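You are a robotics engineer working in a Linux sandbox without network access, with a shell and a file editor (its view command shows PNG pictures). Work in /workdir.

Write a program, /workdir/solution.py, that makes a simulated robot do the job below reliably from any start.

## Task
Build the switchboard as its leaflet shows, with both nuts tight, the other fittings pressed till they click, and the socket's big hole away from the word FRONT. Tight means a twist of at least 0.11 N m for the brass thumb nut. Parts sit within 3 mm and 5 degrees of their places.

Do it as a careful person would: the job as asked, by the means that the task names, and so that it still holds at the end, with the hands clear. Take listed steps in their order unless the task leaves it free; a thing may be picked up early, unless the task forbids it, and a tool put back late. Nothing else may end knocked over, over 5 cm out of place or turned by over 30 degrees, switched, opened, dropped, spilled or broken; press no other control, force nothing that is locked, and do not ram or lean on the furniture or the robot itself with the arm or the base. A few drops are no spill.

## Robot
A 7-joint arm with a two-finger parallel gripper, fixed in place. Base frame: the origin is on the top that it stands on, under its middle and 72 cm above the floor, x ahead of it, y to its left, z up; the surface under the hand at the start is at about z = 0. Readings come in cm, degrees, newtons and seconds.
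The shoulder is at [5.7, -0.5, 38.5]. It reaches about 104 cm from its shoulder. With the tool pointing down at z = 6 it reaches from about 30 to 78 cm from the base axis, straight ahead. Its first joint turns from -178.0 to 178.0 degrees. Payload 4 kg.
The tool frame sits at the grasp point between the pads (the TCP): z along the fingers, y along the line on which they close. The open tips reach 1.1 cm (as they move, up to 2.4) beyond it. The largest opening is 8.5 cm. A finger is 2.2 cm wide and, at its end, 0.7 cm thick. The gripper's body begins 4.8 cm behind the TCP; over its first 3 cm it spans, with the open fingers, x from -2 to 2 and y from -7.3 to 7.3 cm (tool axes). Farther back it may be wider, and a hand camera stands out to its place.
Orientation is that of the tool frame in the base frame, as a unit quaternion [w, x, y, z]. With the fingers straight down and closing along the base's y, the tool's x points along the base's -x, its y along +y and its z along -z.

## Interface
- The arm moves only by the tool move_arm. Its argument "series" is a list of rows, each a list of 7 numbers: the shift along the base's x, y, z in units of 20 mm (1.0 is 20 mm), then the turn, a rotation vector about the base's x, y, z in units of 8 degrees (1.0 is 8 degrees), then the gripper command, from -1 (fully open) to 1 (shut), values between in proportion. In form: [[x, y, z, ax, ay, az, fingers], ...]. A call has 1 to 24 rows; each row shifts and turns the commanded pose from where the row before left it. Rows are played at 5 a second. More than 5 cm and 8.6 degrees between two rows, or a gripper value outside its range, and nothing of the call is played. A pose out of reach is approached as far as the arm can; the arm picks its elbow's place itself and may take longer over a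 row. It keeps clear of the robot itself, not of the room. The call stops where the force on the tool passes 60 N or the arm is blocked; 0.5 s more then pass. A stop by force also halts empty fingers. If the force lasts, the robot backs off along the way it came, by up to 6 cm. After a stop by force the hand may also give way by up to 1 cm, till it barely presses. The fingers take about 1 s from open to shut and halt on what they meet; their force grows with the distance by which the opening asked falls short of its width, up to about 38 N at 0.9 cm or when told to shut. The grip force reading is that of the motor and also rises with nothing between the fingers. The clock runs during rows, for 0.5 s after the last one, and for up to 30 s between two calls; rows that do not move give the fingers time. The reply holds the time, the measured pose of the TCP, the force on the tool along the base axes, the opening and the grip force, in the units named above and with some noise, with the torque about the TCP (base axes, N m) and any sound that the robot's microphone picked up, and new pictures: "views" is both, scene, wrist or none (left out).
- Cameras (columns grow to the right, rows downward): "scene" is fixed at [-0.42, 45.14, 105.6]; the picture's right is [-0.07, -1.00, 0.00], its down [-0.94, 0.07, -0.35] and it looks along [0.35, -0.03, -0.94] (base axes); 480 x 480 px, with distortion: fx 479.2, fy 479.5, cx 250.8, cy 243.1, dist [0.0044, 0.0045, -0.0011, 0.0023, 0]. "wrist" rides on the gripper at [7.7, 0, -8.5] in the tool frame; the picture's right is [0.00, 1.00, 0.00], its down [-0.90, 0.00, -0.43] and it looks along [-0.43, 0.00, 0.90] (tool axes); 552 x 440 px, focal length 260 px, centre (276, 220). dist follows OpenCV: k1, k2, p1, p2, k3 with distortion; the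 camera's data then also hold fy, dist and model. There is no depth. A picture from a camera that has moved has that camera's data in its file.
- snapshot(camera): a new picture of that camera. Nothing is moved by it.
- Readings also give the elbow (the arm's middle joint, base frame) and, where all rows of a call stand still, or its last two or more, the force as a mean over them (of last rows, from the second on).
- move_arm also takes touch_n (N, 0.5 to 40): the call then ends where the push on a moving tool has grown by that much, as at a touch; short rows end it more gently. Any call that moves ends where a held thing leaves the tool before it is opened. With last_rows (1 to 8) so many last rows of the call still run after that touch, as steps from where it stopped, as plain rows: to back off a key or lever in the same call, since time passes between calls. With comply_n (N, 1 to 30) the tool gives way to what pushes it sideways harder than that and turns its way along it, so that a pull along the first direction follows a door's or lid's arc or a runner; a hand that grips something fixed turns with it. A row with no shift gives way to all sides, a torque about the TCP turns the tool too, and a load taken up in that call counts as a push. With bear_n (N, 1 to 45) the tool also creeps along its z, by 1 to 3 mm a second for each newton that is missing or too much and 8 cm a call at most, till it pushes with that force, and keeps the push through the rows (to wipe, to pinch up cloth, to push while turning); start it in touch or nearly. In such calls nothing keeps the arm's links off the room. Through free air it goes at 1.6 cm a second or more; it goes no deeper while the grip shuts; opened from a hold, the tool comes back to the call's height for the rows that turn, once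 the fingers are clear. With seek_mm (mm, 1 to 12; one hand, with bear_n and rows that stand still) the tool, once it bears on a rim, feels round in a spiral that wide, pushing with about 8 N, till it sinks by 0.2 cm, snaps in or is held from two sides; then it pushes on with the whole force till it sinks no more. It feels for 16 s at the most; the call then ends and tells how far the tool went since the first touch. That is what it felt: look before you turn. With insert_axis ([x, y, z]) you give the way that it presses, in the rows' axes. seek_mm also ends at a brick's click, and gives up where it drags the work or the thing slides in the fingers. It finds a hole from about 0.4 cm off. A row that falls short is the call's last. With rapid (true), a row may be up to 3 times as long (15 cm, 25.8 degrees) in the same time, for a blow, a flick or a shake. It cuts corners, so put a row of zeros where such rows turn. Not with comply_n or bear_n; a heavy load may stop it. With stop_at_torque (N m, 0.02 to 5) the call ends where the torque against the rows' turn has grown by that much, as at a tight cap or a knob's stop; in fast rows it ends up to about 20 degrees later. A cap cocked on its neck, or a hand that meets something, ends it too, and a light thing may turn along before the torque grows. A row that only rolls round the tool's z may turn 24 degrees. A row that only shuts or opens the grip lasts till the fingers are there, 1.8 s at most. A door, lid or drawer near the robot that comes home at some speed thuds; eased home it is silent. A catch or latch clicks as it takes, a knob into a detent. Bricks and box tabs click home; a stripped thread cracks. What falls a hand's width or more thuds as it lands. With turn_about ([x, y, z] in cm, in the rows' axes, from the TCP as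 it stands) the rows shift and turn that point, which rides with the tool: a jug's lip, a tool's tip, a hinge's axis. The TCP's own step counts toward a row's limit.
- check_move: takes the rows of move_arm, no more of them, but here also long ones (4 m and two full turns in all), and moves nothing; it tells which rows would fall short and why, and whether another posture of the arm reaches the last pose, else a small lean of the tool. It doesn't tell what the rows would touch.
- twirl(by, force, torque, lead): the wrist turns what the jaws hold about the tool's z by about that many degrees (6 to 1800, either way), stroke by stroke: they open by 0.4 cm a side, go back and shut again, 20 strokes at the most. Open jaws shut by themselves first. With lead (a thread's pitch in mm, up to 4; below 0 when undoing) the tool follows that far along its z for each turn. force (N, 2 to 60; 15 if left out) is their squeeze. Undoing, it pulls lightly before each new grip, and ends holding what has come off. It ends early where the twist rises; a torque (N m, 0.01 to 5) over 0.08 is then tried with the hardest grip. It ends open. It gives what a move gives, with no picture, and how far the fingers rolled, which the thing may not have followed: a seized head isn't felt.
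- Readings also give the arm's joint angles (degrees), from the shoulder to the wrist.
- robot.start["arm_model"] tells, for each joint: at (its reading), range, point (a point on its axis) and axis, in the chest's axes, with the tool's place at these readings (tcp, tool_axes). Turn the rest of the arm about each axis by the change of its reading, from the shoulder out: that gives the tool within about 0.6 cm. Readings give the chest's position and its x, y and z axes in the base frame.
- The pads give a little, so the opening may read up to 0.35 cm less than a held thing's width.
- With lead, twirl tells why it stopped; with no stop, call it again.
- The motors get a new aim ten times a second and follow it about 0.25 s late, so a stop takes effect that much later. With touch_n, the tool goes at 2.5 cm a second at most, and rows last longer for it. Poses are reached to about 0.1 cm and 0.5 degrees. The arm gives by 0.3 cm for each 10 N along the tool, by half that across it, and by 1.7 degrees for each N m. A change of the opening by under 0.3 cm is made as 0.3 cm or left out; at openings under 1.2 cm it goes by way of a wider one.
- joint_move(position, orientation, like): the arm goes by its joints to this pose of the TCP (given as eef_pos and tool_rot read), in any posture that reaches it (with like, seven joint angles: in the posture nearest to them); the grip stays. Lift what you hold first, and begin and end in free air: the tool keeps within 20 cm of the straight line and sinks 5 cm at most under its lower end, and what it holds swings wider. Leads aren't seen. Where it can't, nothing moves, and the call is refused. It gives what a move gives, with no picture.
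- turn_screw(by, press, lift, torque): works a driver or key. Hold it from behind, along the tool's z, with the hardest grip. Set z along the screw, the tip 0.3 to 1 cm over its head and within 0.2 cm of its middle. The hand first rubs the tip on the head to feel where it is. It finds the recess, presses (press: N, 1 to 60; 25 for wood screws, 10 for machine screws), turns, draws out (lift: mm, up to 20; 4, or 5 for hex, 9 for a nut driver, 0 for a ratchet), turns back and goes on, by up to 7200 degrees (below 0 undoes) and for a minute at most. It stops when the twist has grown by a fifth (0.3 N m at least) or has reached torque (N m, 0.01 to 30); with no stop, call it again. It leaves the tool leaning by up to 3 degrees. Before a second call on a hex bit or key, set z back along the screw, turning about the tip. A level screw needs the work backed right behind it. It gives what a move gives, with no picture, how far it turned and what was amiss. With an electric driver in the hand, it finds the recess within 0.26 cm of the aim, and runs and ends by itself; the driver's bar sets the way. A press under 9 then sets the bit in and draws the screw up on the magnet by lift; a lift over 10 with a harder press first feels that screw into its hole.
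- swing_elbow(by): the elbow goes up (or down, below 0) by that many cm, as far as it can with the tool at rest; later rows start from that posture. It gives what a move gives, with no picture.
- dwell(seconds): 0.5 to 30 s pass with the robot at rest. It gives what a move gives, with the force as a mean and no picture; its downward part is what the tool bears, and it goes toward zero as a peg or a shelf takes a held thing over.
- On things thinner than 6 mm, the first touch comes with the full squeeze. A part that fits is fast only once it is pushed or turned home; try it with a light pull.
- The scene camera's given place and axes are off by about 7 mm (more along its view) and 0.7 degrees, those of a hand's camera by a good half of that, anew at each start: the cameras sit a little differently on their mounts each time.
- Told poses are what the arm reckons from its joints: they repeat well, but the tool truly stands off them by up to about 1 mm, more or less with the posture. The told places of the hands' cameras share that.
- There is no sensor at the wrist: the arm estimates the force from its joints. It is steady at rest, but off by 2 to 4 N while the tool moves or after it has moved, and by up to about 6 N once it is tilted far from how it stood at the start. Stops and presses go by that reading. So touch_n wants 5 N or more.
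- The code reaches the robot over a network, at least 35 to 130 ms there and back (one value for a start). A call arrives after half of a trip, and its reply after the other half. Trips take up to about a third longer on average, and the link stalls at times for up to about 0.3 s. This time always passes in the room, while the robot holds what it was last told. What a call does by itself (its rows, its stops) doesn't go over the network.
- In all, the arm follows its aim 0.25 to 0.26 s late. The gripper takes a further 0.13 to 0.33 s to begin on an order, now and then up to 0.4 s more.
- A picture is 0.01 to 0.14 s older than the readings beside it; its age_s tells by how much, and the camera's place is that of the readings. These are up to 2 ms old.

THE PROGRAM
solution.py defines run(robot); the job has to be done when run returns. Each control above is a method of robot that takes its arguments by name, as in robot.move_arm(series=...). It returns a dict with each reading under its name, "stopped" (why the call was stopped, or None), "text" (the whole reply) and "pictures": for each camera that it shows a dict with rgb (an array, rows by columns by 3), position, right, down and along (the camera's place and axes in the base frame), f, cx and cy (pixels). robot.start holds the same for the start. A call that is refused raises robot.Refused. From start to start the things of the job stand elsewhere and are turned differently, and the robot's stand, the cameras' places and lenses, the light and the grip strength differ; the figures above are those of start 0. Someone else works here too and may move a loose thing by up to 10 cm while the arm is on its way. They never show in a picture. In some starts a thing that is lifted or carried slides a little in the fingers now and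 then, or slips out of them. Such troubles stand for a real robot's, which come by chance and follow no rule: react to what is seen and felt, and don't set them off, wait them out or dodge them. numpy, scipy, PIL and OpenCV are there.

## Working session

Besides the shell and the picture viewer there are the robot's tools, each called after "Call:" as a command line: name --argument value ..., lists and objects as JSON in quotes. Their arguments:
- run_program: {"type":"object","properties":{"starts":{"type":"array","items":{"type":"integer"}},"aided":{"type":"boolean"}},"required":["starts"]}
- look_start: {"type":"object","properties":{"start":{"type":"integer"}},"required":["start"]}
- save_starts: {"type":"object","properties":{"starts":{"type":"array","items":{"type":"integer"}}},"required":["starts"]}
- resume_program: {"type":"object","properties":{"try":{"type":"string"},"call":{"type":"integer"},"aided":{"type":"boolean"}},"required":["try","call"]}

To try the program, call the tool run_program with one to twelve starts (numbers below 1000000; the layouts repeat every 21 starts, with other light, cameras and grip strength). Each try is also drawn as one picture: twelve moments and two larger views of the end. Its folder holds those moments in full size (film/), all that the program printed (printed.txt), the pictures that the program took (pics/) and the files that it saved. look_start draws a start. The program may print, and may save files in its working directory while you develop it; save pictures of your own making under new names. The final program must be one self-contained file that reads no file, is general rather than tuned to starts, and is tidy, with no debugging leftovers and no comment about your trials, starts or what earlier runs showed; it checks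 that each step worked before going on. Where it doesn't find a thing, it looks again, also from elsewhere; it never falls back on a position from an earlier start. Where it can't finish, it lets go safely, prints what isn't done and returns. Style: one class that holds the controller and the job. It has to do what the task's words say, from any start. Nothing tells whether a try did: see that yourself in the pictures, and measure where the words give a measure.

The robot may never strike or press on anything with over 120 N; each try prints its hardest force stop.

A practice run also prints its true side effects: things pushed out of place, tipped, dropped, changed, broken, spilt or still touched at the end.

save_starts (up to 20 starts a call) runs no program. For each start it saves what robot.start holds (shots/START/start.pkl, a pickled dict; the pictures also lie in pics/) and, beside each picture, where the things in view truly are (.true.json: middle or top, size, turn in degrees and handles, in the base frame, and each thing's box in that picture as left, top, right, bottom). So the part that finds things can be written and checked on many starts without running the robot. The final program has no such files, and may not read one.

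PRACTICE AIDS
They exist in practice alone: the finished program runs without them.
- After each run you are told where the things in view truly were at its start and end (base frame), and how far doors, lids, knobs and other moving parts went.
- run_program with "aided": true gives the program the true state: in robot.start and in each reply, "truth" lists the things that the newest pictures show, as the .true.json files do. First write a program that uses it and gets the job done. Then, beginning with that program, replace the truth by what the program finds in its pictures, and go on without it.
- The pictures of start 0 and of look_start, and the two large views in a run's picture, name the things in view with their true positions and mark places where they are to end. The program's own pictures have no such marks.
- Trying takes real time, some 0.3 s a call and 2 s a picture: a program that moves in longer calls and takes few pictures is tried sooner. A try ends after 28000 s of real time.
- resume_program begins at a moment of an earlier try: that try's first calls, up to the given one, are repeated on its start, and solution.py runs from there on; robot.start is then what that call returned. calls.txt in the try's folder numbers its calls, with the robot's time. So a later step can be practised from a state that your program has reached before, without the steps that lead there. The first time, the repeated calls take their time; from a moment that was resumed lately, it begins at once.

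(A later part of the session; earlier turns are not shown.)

Call:
run_program --starts '[140,141,142,143,144,145,146,147]' --aided true

```text
start 140: the program ran to its end; ended at 3792 s after 1668 calls; force stops 0; side effects: none; picture: runs/033_start140/film.png
truly, at the start (base frame, cm): switchboard base middle [26.2, 39.7, 3.7], turned -90.0 degrees; grid frame middle [16.6, 36.2, 0.4], turned -87.0 degrees; terminal block middle [18.4, 65.6, 0.8], turned 55.0 degrees; brass thumb nut middle [18.7, 55.8, 0.5], turned 6.0 degrees; brass thumb nut middle [27.9, 20.3, 0.5], turned 123.0 degrees; rocker module middle [1.6, 52.5, 1.1], turned -5.0 degrees; rocker module middle [2.3, 67.0, 1.1], turned 129.0 degrees; rocker module middle [5.2, 26.9, 1.1], turned 172.0 degrees; fan regulator module middle [30.6, 76.7, 2.3], turned -132.0 degrees; red indicator module middle [32.5, 11.9, 1.1], turned 147.0 degrees; socket module middle [36.3, 56.8, 1.8], turned 67.0 degrees; black charger module middle [29.4, 65.3, 1.1], turned 77.0 degrees; cover plate middle [35.9, 35.5, 0.7], turned -90.0 degrees; regulator knob middle [46.8, 68.5, 0.8], turned 61.0 degrees; switchboard leaflet middle [51.5, 40.9, 13.3], turned -93.0 degrees
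truly, at the end (base frame, cm): switchboard base middle [26.6, 39.6, 3.7], turned -90.0 degrees; grid frame middle [26.6, 39.5, 6.0], turned -90.0 degrees; terminal block middle [5.8, 40.2, 1.1], turned 82.0 degrees; brass thumb nut middle [26.7, 52.0, 6.8], turned 60.0 degrees; rocker module middle [5.1, 65.5, 1.9], turned 160.0 degrees; rocker module middle [26.6, 46.6, 6.1], turned 90.0 degrees; rocker module middle [26.6, 48.9, 6.1], turned -90.0 degrees; fan regulator module middle [26.7, 40.7, 6.5], turned -90.0 degrees; red indicator module middle [40.1, 28.9, 1.9], turned -2.0 degrees; socket module middle [26.7, 33.7, 6.0], turned -90.0 degrees; black charger module middle [26.6, 30.2, 6.0], turned -90.0 degrees; cover plate middle [28.4, 39.6, 7.7], turned -92.0 degrees; regulator knob middle [30.0, 51.7, 7.3], turned 96.0 degrees; switchboard leaflet middle [51.8, 40.4, 13.3], turned -93.0 degrees; steel thumb nut middle [23.8, 3.5, 0.5], turned -90.0 degrees
Setback: test drop of the terminal.
Setback: the terminal could not be taken.
Setback: the terminal could not be taken.
FAILED ('terminal', 0)
Setback: test drop of the grid.
Setback: test drop of the nut.
Setback: test drop of the nut.
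Setback: the nut is not in sight.
Setback: the nut is not in sight.
FAILED ('nut', 12.4)
Setback: test drop of the rocker.
Setback: the fingers met something on the way to the indicator.
Setback: test drop of the rocker.
Setback: the fingers met something on the way to the indicator.
Setback: the fingers met something on the way to the rocker.
Setback: test drop of the rocker.
FAILED ('rocker', -4.7)
Setback: test drop of the regulator.
Setback: test drop of the indicator.
Setback: the indicator is not in sight.
Setback: the indicator is not in sight.
FAILED ('indicator', 2.35)
Setback: test drop of the socket.
Setback: test drop of the charger.
Setback: test drop of the cover.
Setback: the cover could not be lined up.
Setback: test drop of the knob.
Setback: the knob is not in sight.
Setback: the knob is not in sight.
FAILED ('knob', -1.175)
In place, but no click was heard: rocker, rocker, regulator, socket, charger, cover.
t 3791.5 calls 1668

start 141: the program ran to its end; ended at 533 s after 212 calls; force stops 0; side effects: none; picture: runs/033_start141/film.png
truly, at the start (base frame, cm): switchboard base middle [31.1, 37.4, 3.7], turned -89.0 degrees; grid frame middle [17.5, 41.7, 0.4], turned -96.0 degrees; terminal block middle [38.1, 68.0, 0.8], turned -56.0 degrees; brass thumb nut middle [17.6, 61.8, 0.5], turned -116.0 degrees; brass thumb nut middle [20.0, 23.5, 0.5], turned 90.0 degrees; rocker module middle [40.5, 59.1, 1.1], turned 160.0 degrees; rocker module middle [24.1, 67.1, 1.1], turned 143.0 degrees; rocker module middle [44.9, 11.0, 1.1], turned 177.0 degrees; fan regulator module middle [35.4, 77.1, 2.3], turned -24.0 degrees; red indicator module middle [35.3, 14.0, 1.1], turned 16.0 degrees; socket module middle [18.2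, 75.2, 1.8], turned 83.0 degrees; black charger module middle [43.5, 81.7, 1.1], turned 127.0 degrees; cover plate middle [40.8, 40.0, 0.7], turned -90.0 degrees; regulator knob middle [34.2, 57.8, 0.8], turned 11.0 degrees; switchboard leaflet middle [57.0, 46.3, 13.3], turned -92.0 degrees; steel thumb nut middle [34.8, 8.5, 0.5], turned -90.0 degrees
truly, at the end (base frame, cm): switchboard base middle [30.9, 37.4, 3.7], turned -88.0 degrees; grid frame middle [31.0, 37.4, 6.9], turned -87.0 degrees; terminal block middle [30.9, 37.4, 2.4], turned -88.0 degrees; brass thumb nut middle [17.6, 61.8, 0.5], turned -116.0 degrees; brass thumb nut middle [20.0, 23.5, 0.5], turned 90.0 degrees; rocker module middle [41.4, 58.9, 1.1], turned 167.0 degrees; rocker module middle [24.1, 67.1, 1.1], turned 143.0 degrees; rocker module middle [44.9, 11.0, 1.1], turned 177.0 degrees; fan regulator module middle [35.4, 77.1, 2.3], turned -24.0 degrees; red indicator module middle [35.3, 14.0, 1.1], turned 16.0 degrees; socket module middle [18.2, 75.2, 1.8], turned 83.0 degrees; black charger module middle [43.5, 81.7, 1.1], turned 127.0 degrees; cover plate middle [40.8, 40.5, 0.7], turned -90.0 degrees; regulator knob middle [33.6, 58.0, 0.8], turned 10.0 degrees; arcade stick leaflet middle [58.1, -15.5, 13.3], turned -90.0 degrees; joystick unit middle [43.8, -10.5, 3.8], turned 0.0 degrees
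Setback: test drop of the terminal.
Setback: test drop of the grid.
Setback: the grid is not in sight.
Setback: the grid is not in sight.
FAILED ('grid', 0)
Not fitted: grid, nut, nut, rocker, rocker, rocker, regulator, indicator, socket, charger, cover, knob.
t 533.2 calls 212

start 142: the program ran to its end; ended at 388 s after 165 calls; force stops 0; side effects: none; picture: runs/033_start142/film.png
truly, at the start (base frame, cm): switchboard base middle [30.5, 44.1, 3.7], turned -94.0 degrees; grid frame middle [20.0, 47.2, 0.4], turned -87.0 degrees; terminal block middle [40.8, 74.5, 0.8], turned 43.0 degrees; brass thumb nut middle [12.0, 61.3, 0.5], turned -107.0 degrees; brass thumb nut middle [11.1, 30.8, 0.5], turned -56.0 degrees; rocker module middle [29.9, 85.4, 1.1], turned -32.0 degrees; rocker module middle [13.6, 70.2, 1.1], turned 175.0 degrees; rocker module middle [35.5, 22.5, 1.1], turned -21.0 degrees; fan regulator module middle [40.6, 83.4, 2.3], turned 179.0 degrees; red indicator module middle [50.6, 27.2, 1.1], turned 163.0 degrees; socket module middle [7.1, 48.5, 1.8], turned 53.0 degrees; black charger module middle [20.2, 76.7, 1.1], turned -4.0 degrees; cover plate middle [40.8, 44.5, 0.7], turned -92.0 degrees; regulator knob middle [39.5, 62.6, 0.8], turned 34.0 degrees; steel thumb nut middle [28.8, 13.5, 0.5], turned -90.0 degrees
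truly, at the end (base frame, cm): switchboard base middle [30.5, 44.1, 3.7], turned -94.0 degrees; grid frame middle [36.1, 43.9, 1.7], turned -95.0 degrees; terminal block middle [30.5, 44.1, 2.4], turned 86.0 degrees; brass thumb nut middle [12.0, 61.3, 0.5], turned -107.0 degrees; brass thumb nut middle [11.1, 30.8, 0.5], turned -56.0 degrees; rocker module middle [29.9, 85.4, 1.1], turned -32.0 degrees; rocker module middle [13.6, 70.2, 1.1], turned 175.0 degrees; rocker module middle [35.5, 22.5, 1.1], turned -21.0 degrees; fan regulator module middle [40.6, 83.4, 2.3], turned 179.0 degrees; red indicator module middle [50.6, 27.2, 1.1], turned 163.0 degrees; socket module middle [7.1, 48.5, 1.8], turned 53.0 degrees; black charger module middle [20.2, 76.7, 1.1], turned -4.0 degrees; cover plate middle [41.3, 44.5, 0.7], turned -90.0 degrees; regulator knob middle [39.5, 62.6, 0.8], turned 34.0 degrees; dust washer middle [22.3, 8.5, 0.6], turned -90.0 degrees; steel thumb nut middle [34.8, 13.5, 0.5], turned -90.0 degrees
Setback: test drop of the terminal.
Setback: test drop of the grid.
Setback: the grid is not in sight.
Setback: the grid is not in sight.
FAILED ('grid', 0)
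Not fitted: grid, nut, nut, rocker, rocker, rocker, regulator, indicator, socket, charger, cover, knob.
t 388.2 calls 165

start 143: the program ran to its end; ended at 908 s after 426 calls; force stops 0; side effects: none; picture: runs/033_start143/film.png
truly, at the start (base frame, cm): switchboard base middle [30.9, -26.9, 3.7], turned -180.0 degrees; grid frame middle [26.6, -13.2, 0.4], turned 176.0 degrees; terminal block middle [54.1, -37.0, 0.8], turned -94.0 degrees; brass thumb nut middle [46.6, -12.7, 0.5], turned -56.0 degrees; brass thumb nut middle [4.4, -20.5, 0.5], turned -176.0 degrees; rocker module middle [74.1, -30.9, 1.1], turned -40.0 degrees; rocker module middle [61.4, -15.5, 1.1], turned 10.0 degrees; rocker module middle [7.0, -47.6, 1.1], turned 123.0 degrees; fan regulator module middle [65.3, -29.2, 2.3], turned -97.0 degrees; red indicator module middle [4.2, -26.3, 1.1], turned -129.0 degrees; socket module middle [66.8, -40.7, 1.8], turned 125.0 degrees; black charger module middle [57.6, -27.5, 1.1], turned 75.0 degrees; cover plate middle [31.9, -37.3, 0.7], turned -179.0 degrees; regulator knob middle [50.8, -27.5, 0.8], turned 143.0 degrees; switchboard leaflet middle [39.0, -52.3, 13.3], turned -179.0 degrees
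truly, at the end (base frame, cm): switchboard base middle [30.9, -26.9, 3.7], turned -180.0 degrees; grid frame middle [31.0, -26.9, 6.9], turned -179.0 degrees; brass thumb nut middle [46.6, -12.7, 0.5], turned -56.0 degrees; brass thumb nut middle [4.4, -20.5, 0.5], turned -176.0 degrees; rocker module middle [74.1, -30.9, 1.1], turned -40.0 degrees; rocker module middle [61.4, -15.5, 1.1], turned 10.0 degrees; fan regulator module middle [65.3, -29.2, 2.3], turned -97.0 degrees; red indicator module middle [4.2, -26.3, 1.1], turned -129.0 degrees; socket module middle [66.8, -40.7, 1.8], turned 125.0 degrees; black charger module middle [57.6, -27.5, 1.1], turned 75.0 degrees; cover plate middle [31.9, -37.3, 0.7], turned -179.0 degrees; regulator knob middle [50.8, -27.5, 0.8], turned 143.0 degrees
Setback: test drop of the terminal.
Setback: the terminal is not in sight.
Setback: the terminal is not in sight.
FAILED ('terminal', 0)
Setback: test drop of the grid.
Setback: the grid is not in sight.
Setback: the grid is not in sight.
FAILED ('grid', 0)
Not fitted: grid, nut, nut, rocker, rocker, rocker, regulator, indicator, socket, charger, cover, knob.
t 908.1 calls 426

start 144: the program ran to its end; ended at 327 s after 145 calls; force stops 0; side effects: none; picture: runs/033_start144/film.png
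truly, at the start (base frame, cm): switchboard base middle [25.5, 38.4, 3.7], turned -88.0 degrees; grid frame middle [11.7, 35.4, 0.4], turned -82.0 degrees; terminal block middle [23.4, 79.2, 0.8], turned 104.0 degrees; brass thumb nut middle [13.6, 63.5, 0.5], turned -75.0 degrees; brass thumb nut middle [14.5, 15.7, 0.5], turned -112.0 degrees; rocker module middle [36.2, 55.6, 1.1], turned 144.0 degrees; rocker module middle [37.5, 64.7, 1.1], turned 100.0 degrees; rocker module middle [41.4, 14.1, 1.1], turned 27.0 degrees; fan regulator module middle [11.3, 56.2, 2.3], turned -145.0 degrees; red indicator module middle [30.2, 10.7, 1.1], turned 27.0 degrees; socket module middle [36.4, 81.3, 1.8], turned -23.0 degrees; black charger module middle [30.7, 67.1, 1.1], turned -154.0 degrees; cover plate middle [36.1, 33.0, 0.7], turned -94.0 degrees; regulator knob middle [26.2, 60.1, 0.8], turned -39.0 degrees; switchboard leaflet middle [51.9, 42.0, 13.3], turned -90.0 degrees
truly, at the end (base frame, cm): switchboard base middle [25.5, 38.4, 3.7], turned -88.0 degrees; grid frame middle [26.0, 38.6, 7.5], turned -88.0 degrees; terminal block middle [25.5, 38.4, 2.4], turned 92.0 degrees; brass thumb nut middle [13.6, 63.5, 0.5], turned -75.0 degrees; brass thumb nut middle [14.5, 15.7, 0.5], turned -112.0 degrees; rocker module middle [36.2, 55.6, 1.1], turned 144.0 degrees; rocker module middle [37.5, 64.7, 1.1], turned 100.0 degrees; rocker module middle [41.4, 14.1, 1.1], turned 27.0 degrees; fan regulator module middle [11.3, 56.2, 2.3], turned -145.0 degrees; red indicator module middle [30.2, 10.7, 1.1], turned 27.0 degrees; socket module middle [36.4, 81.3, 1.8], turned -23.0 degrees; black charger module middle [30.7, 67.1, 1.1], turned -154.0 degrees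; cover plate middle [36.1, 33.0, 0.7], turned -94.0 degrees; regulator knob middle [26.2, 60.1, 0.8], turned -39.0 degrees; switchboard leaflet middle [51.9, 42.0, 13.3], turned -90.0 degrees
Setback: the terminal slipped out of the fingers.
Setback: test drop of the terminal.
Setback: test drop of the grid.
Setback: the grid is not in sight.
Setback: the grid is not in sight.
FAILED ('grid', 0)
Not fitted: grid, nut, nut, rocker, rocker, rocker, regulator, indicator, socket, charger, cover, knob.
t 326.7 calls 145

start 145: the program ran to its end; ended at 492 s after 205 calls; force stops 0; side effects: none; picture: runs/033_start145/film.png
truly, at the start (base frame, cm): switchboard base middle [30.3, 35.0, 3.7], turned -90.0 degrees; grid frame middle [8.6, 40.4, 0.4], turned 94.0 degrees; terminal block middle [42.3, 76.3, 0.8], turned -31.0 degrees; brass thumb nut middle [20.3, 42.5, 0.5], turned 108.0 degrees; brass thumb nut middle [19.4, 20.9, 0.5], turned 139.0 degrees; rocker module middle [7.0, 60.0, 1.1], turned 30.0 degrees; rocker module middle [18.0, 51.1, 1.1], turned -23.0 degrees; rocker module middle [28.5, 9.6, 1.1], turned 54.0 degrees; fan regulator module middle [51.0, 72.9, 2.3], turned -165.0 degrees; red indicator module middle [35.8, 12.0, 1.1], turned 11.0 degrees; socket module middle [39.4, 53.6, 1.8], turned 128.0 degrees; black charger module middle [23.7, 60.9, 1.1], turned -25.0 degrees; cover plate middle [39.3, 32.6, 0.7], turned 91.0 degrees; regulator knob middle [19.6, 36.4, 0.8], turned 95.0 degrees
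truly, at the end (base frame, cm): switchboard base middle [30.3, 35.0, 3.7], turned -90.0 degrees; grid frame middle [30.5, 35.1, 6.9], turned -91.0 degrees; terminal block middle [30.3, 35.0, 2.4], turned -90.0 degrees; brass thumb nut middle [20.3, 42.5, 0.5], turned 108.0 degrees; brass thumb nut middle [19.4, 20.9, 0.5], turned 139.0 degrees; rocker module middle [7.0, 60.0, 1.1], turned 30.0 degrees; rocker module middle [18.0, 51.1, 1.1], turned -23.0 degrees; fan regulator module middle [51.0, 72.9, 2.3], turned -165.0 degrees; red indicator module middle [35.8, 12.0, 1.1], turned 11.0 degrees; socket module middle [39.4, 53.6, 1.8], turned 128.0 degrees; black charger module middle [23.7, 60.9, 1.1], turned -25.0 degrees; cover plate middle [39.3, 32.6, 0.7], turned 91.0 degrees; regulator knob middle [19.6, 36.4, 0.8], turned 95.0 degrees
Setback: test drop of the terminal.
Setback: test drop of the grid.
Setback: the grid is not in sight.
Setback: the grid is not in sight.
FAILED ('grid', 0)
Not fitted: grid, nut, nut, rocker, rocker, rocker, regulator, indicator, socket, charger, cover, knob.
t 492.4 calls 205

start 146: the program ran to its end; ended at 989 s after 436 calls; force stops 0; side effects: none; picture: runs/033_start146/film.png
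truly, at the start (base frame, cm): switchboard base middle [28.8, 27.5, 3.7], turned -90.0 degrees; grid frame middle [20.3, 25.0, 0.4], turned -90.0 degrees; terminal block middle [24.5, 51.8, 0.8], turned -86.0 degrees; brass thumb nut middle [31.4, 47.7, 0.5], turned 57.0 degrees; brass thumb nut middle [32.8, 2.4, 0.5], turned -102.0 degrees; rocker module middle [42.3, 63.0, 1.1], turned 87.0 degrees; rocker module middle [31.5, 54.7, 1.1], turned 59.0 degrees; rocker module middle [13.6, 31.5, 1.1], turned 167.0 degrees; fan regulator module middle [8.7, 45.4, 2.3], turned 69.0 degrees; red indicator module middle [53.1, 0.6, 1.1], turned -1.0 degrees; socket module middle [51.7, 61.6, 1.8], turned 122.0 degrees; black charger module middle [26.5, 69.5, 1.1], turned 81.0 degrees; cover plate middle [40.3, 24.6, 0.7], turned -89.0 degrees; regulator knob middle [41.1, 53.1, 0.8], turned -53.0 degrees; switchboard leaflet middle [56.5, 31.7, 13.3], turned -86.0 degrees
truly, at the end (base frame, cm): switchboard base middle [28.8, 27.5, 3.7], turned -90.0 degrees; grid frame middle [28.8, 27.5, 6.0], turned -90.0 degrees; terminal block middle [28.8, 27.5, 2.7], turned -61.0 degrees; brass thumb nut middle [31.4, 47.7, 0.5], turned 57.0 degrees; brass thumb nut middle [32.8, 2.4, 0.5], turned -102.0 degrees; rocker module middle [42.3, 63.0, 1.1], turned 87.0 degrees; rocker module middle [31.5, 54.7, 1.1], turned 59.0 degrees; rocker module middle [13.6, 31.5, 1.1], turned 167.0 degrees; red indicator module middle [53.1, 0.6, 1.1], turned -1.0 degrees; socket module middle [51.7, 61.6, 1.8], turned 122.0 degrees; black charger module middle [26.5, 69.5, 1.1], turned 81.0 degrees; cover plate middle [40.3, 24.6, 0.7], turned -89.0 degrees; regulator knob middle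 [41.1, 53.1, 0.8], turned -53.0 degrees; arcade stick leaflet middle [58.1, -30.5, 13.3], turned -90.0 degrees; joystick unit middle [43.8, -25.5, 3.8], turned 0.0 degrees; ball top middle [38.8, -12.2, 1.6], turned -90.0 degrees
Setback: test drop of the terminal.
Setback: the terminal is not in sight.
Setback: the terminal is not in sight.
FAILED ('terminal', 0)
Setback: test drop of the grid.
Setback: the grid is not in sight.
Setback: the grid is not in sight.
FAILED ('grid', 0)
Not fitted: grid, nut, nut, rocker, rocker, rocker, regulator, indicator, socket, charger, cover, knob.
t 989.3 calls 436

start 147: the program ran to its end; ended at 906 s after 404 calls; force stops 0; side effects: none; picture: runs/033_start147/film.png
truly, at the start (base frame, cm): switchboard base middle [29.6, 35.3, 3.7], turned -88.0 degrees; grid frame middle [20.1, 32.2, 0.4], turned -90.0 degrees; terminal block middle [27.1, 70.2, 0.8], turned -75.0 degrees; brass thumb nut middle [36.0, 64.8, 0.5], turned -4.0 degrees; brass thumb nut middle [21.4, 11.8, 0.5], turned -52.0 degrees; rocker module middle [21.6, 56.6, 1.1], turned -92.0 degrees; rocker module middle [52.7, 77.3, 1.1], turned -58.0 degrees; rocker module middle [38.2, 12.5, 1.1], turned -80.0 degrees; fan regulator module middle [12.4, 49.5, 2.3], turned 51.0 degrees; red indicator module middle [52.8, 8.8, 1.1], turned 133.0 degrees; socket module middle [23.9, 79.8, 1.8], turned 77.0 degrees; black charger module middle [39.7, 59.4, 1.1], turned 55.0 degrees; cover plate middle [40.1, 31.5, 0.7], turned -90.0 degrees; regulator knob middle [12.2, 35.5, 0.8], turned -139.0 degrees; ball top middle [38.8, -2.2, 1.6], turned -90.0 degrees; steel thumb nut middle [34.8, 3.5, 0.5], turned -90.0 degrees
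truly, at the end (base frame, cm): switchboard base middle [29.6, 35.3, 3.7], turned -88.0 degrees; grid frame middle [29.6, 35.3, 6.0], turned -89.0 degrees; terminal block middle [28.8, 40.4, 2.5], turned -80.0 degrees; brass thumb nut middle [36.0, 64.8, 0.5], turned -4.0 degrees; brass thumb nut middle [21.4, 11.8, 0.5], turned -52.0 degrees; rocker module middle [21.6, 56.6, 1.1], turned -92.0 degrees; rocker module middle [52.7, 77.3, 1.1], turned -58.0 degrees; rocker module middle [38.2, 12.5, 1.1], turned -80.0 degrees; fan regulator module middle [12.4, 49.5, 2.3], turned 51.0 degrees; red indicator module middle [52.8, 8.8, 1.1], turned 133.0 degrees; socket module middle [23.9, 79.8, 1.8], turned 77.0 degrees; black charger module middle [39.7, 59.4, 1.1], turned 55.0 degrees; cover plate middle [40.1, 31.5, 0.7], turned -90.0 degrees; regulator knob middle [12.2, 35.5, 0.8], turned -139.0 degrees; arcade stick leaflet middle [58.1, -20.5, 13.3], turned -90.0 degrees; joystick unit middle [43.8, -15.5, 3.8], turned 0.0 degrees
Setback: test drop of the terminal.
Setback: the terminal is not in sight.
Setback: the terminal is not in sight.
FAILED ('terminal', 0)
Setback: test drop of the grid.
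Setback: the grid is not in sight.
Setback: the grid is not in sight.
FAILED ('grid', 0)
Not fitted: grid, nut, nut, rocker, rocker, rocker, regulator, indicator, socket, charger, cover, knob.
t 905.6 calls 404
```

```bash
cd /workdir && ls && wc -l src/*.py && cat build.py && awk 'length>120' src/*.py
```

```text
an.py
base.py
body.py
body2.py
build.py
cal0.npy
cal1.npy
cal2.npy
calls.pkl
cb.py
cs.py
d0
dev.py
e30.py
e31.py
e32.py
e33.py
e34.py
e35.py
e36.py
e37.py
e38.py
e39.py
e40.py
e41.py
e42.py
e43.py
e44.py
e45.py
e46.py
e47.py
ed.py
em.py
f1.py
f2.py
f3.py
fa.py
fin.py
ft.py
h1.py
h10.py
h11.py
h12.py
h13.py
h14.py
h2.py
h3.py
h4.py
h5.py
h6.py
h7.py
h8.py
h9.py
kin.py
lay.py
lt.py
lt2.py
m1.py
m2.py
m3.py
m4.py
meas.py
mock.py
mocks.sh
mont.py
n1.py
n2.py
p1.pkl
p2.pkl
pics
pn.py
pv.py
replay.py
runs
shots
show.py
sl.py
sol_021.py
solution.py
src
src_019
st.py
start0
survey_dev.py
sv.py
t1.py
t2.py
tr.py
trace.txt
tracer.py
tv.sh
unw.py
upto.py
v
vm.py
x
x1.py
   67 src/a_geometry.py
  117 src/b_shapes.py
  145 src/c_robot.py
  329 src/d_vision.py
  184 src/e_search.py
  219 src/f_plan.py
  842 src/g_job.py
 1903 total
"""python3 build.py [final | drops[=kind,kind] | kinds...]"""
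import os,sys
s=''.join(open('/workdir/src/'+f).read() for f in sorted(os.listdir('/workdir/src')) if f.endswith('.py'))
A=sys.argv[1:]; D=[a for a in A if a.startswith('drops')]; A=[a for a in A if a not in D]
drops=(repr(D[0][6:].split(',')) if '=' in D[0] else 'list(HANDLING)') if D else '[]'
if A!=['final']: s+=f'\nONLY = {A!r}\nDROPS = {drops}\n'+open('/workdir/tracer.py').read()
open('/workdir/solution.py','w').write(s); compile(s,'solution.py','exec'); print(len(s.split('\n')),'lines')
```

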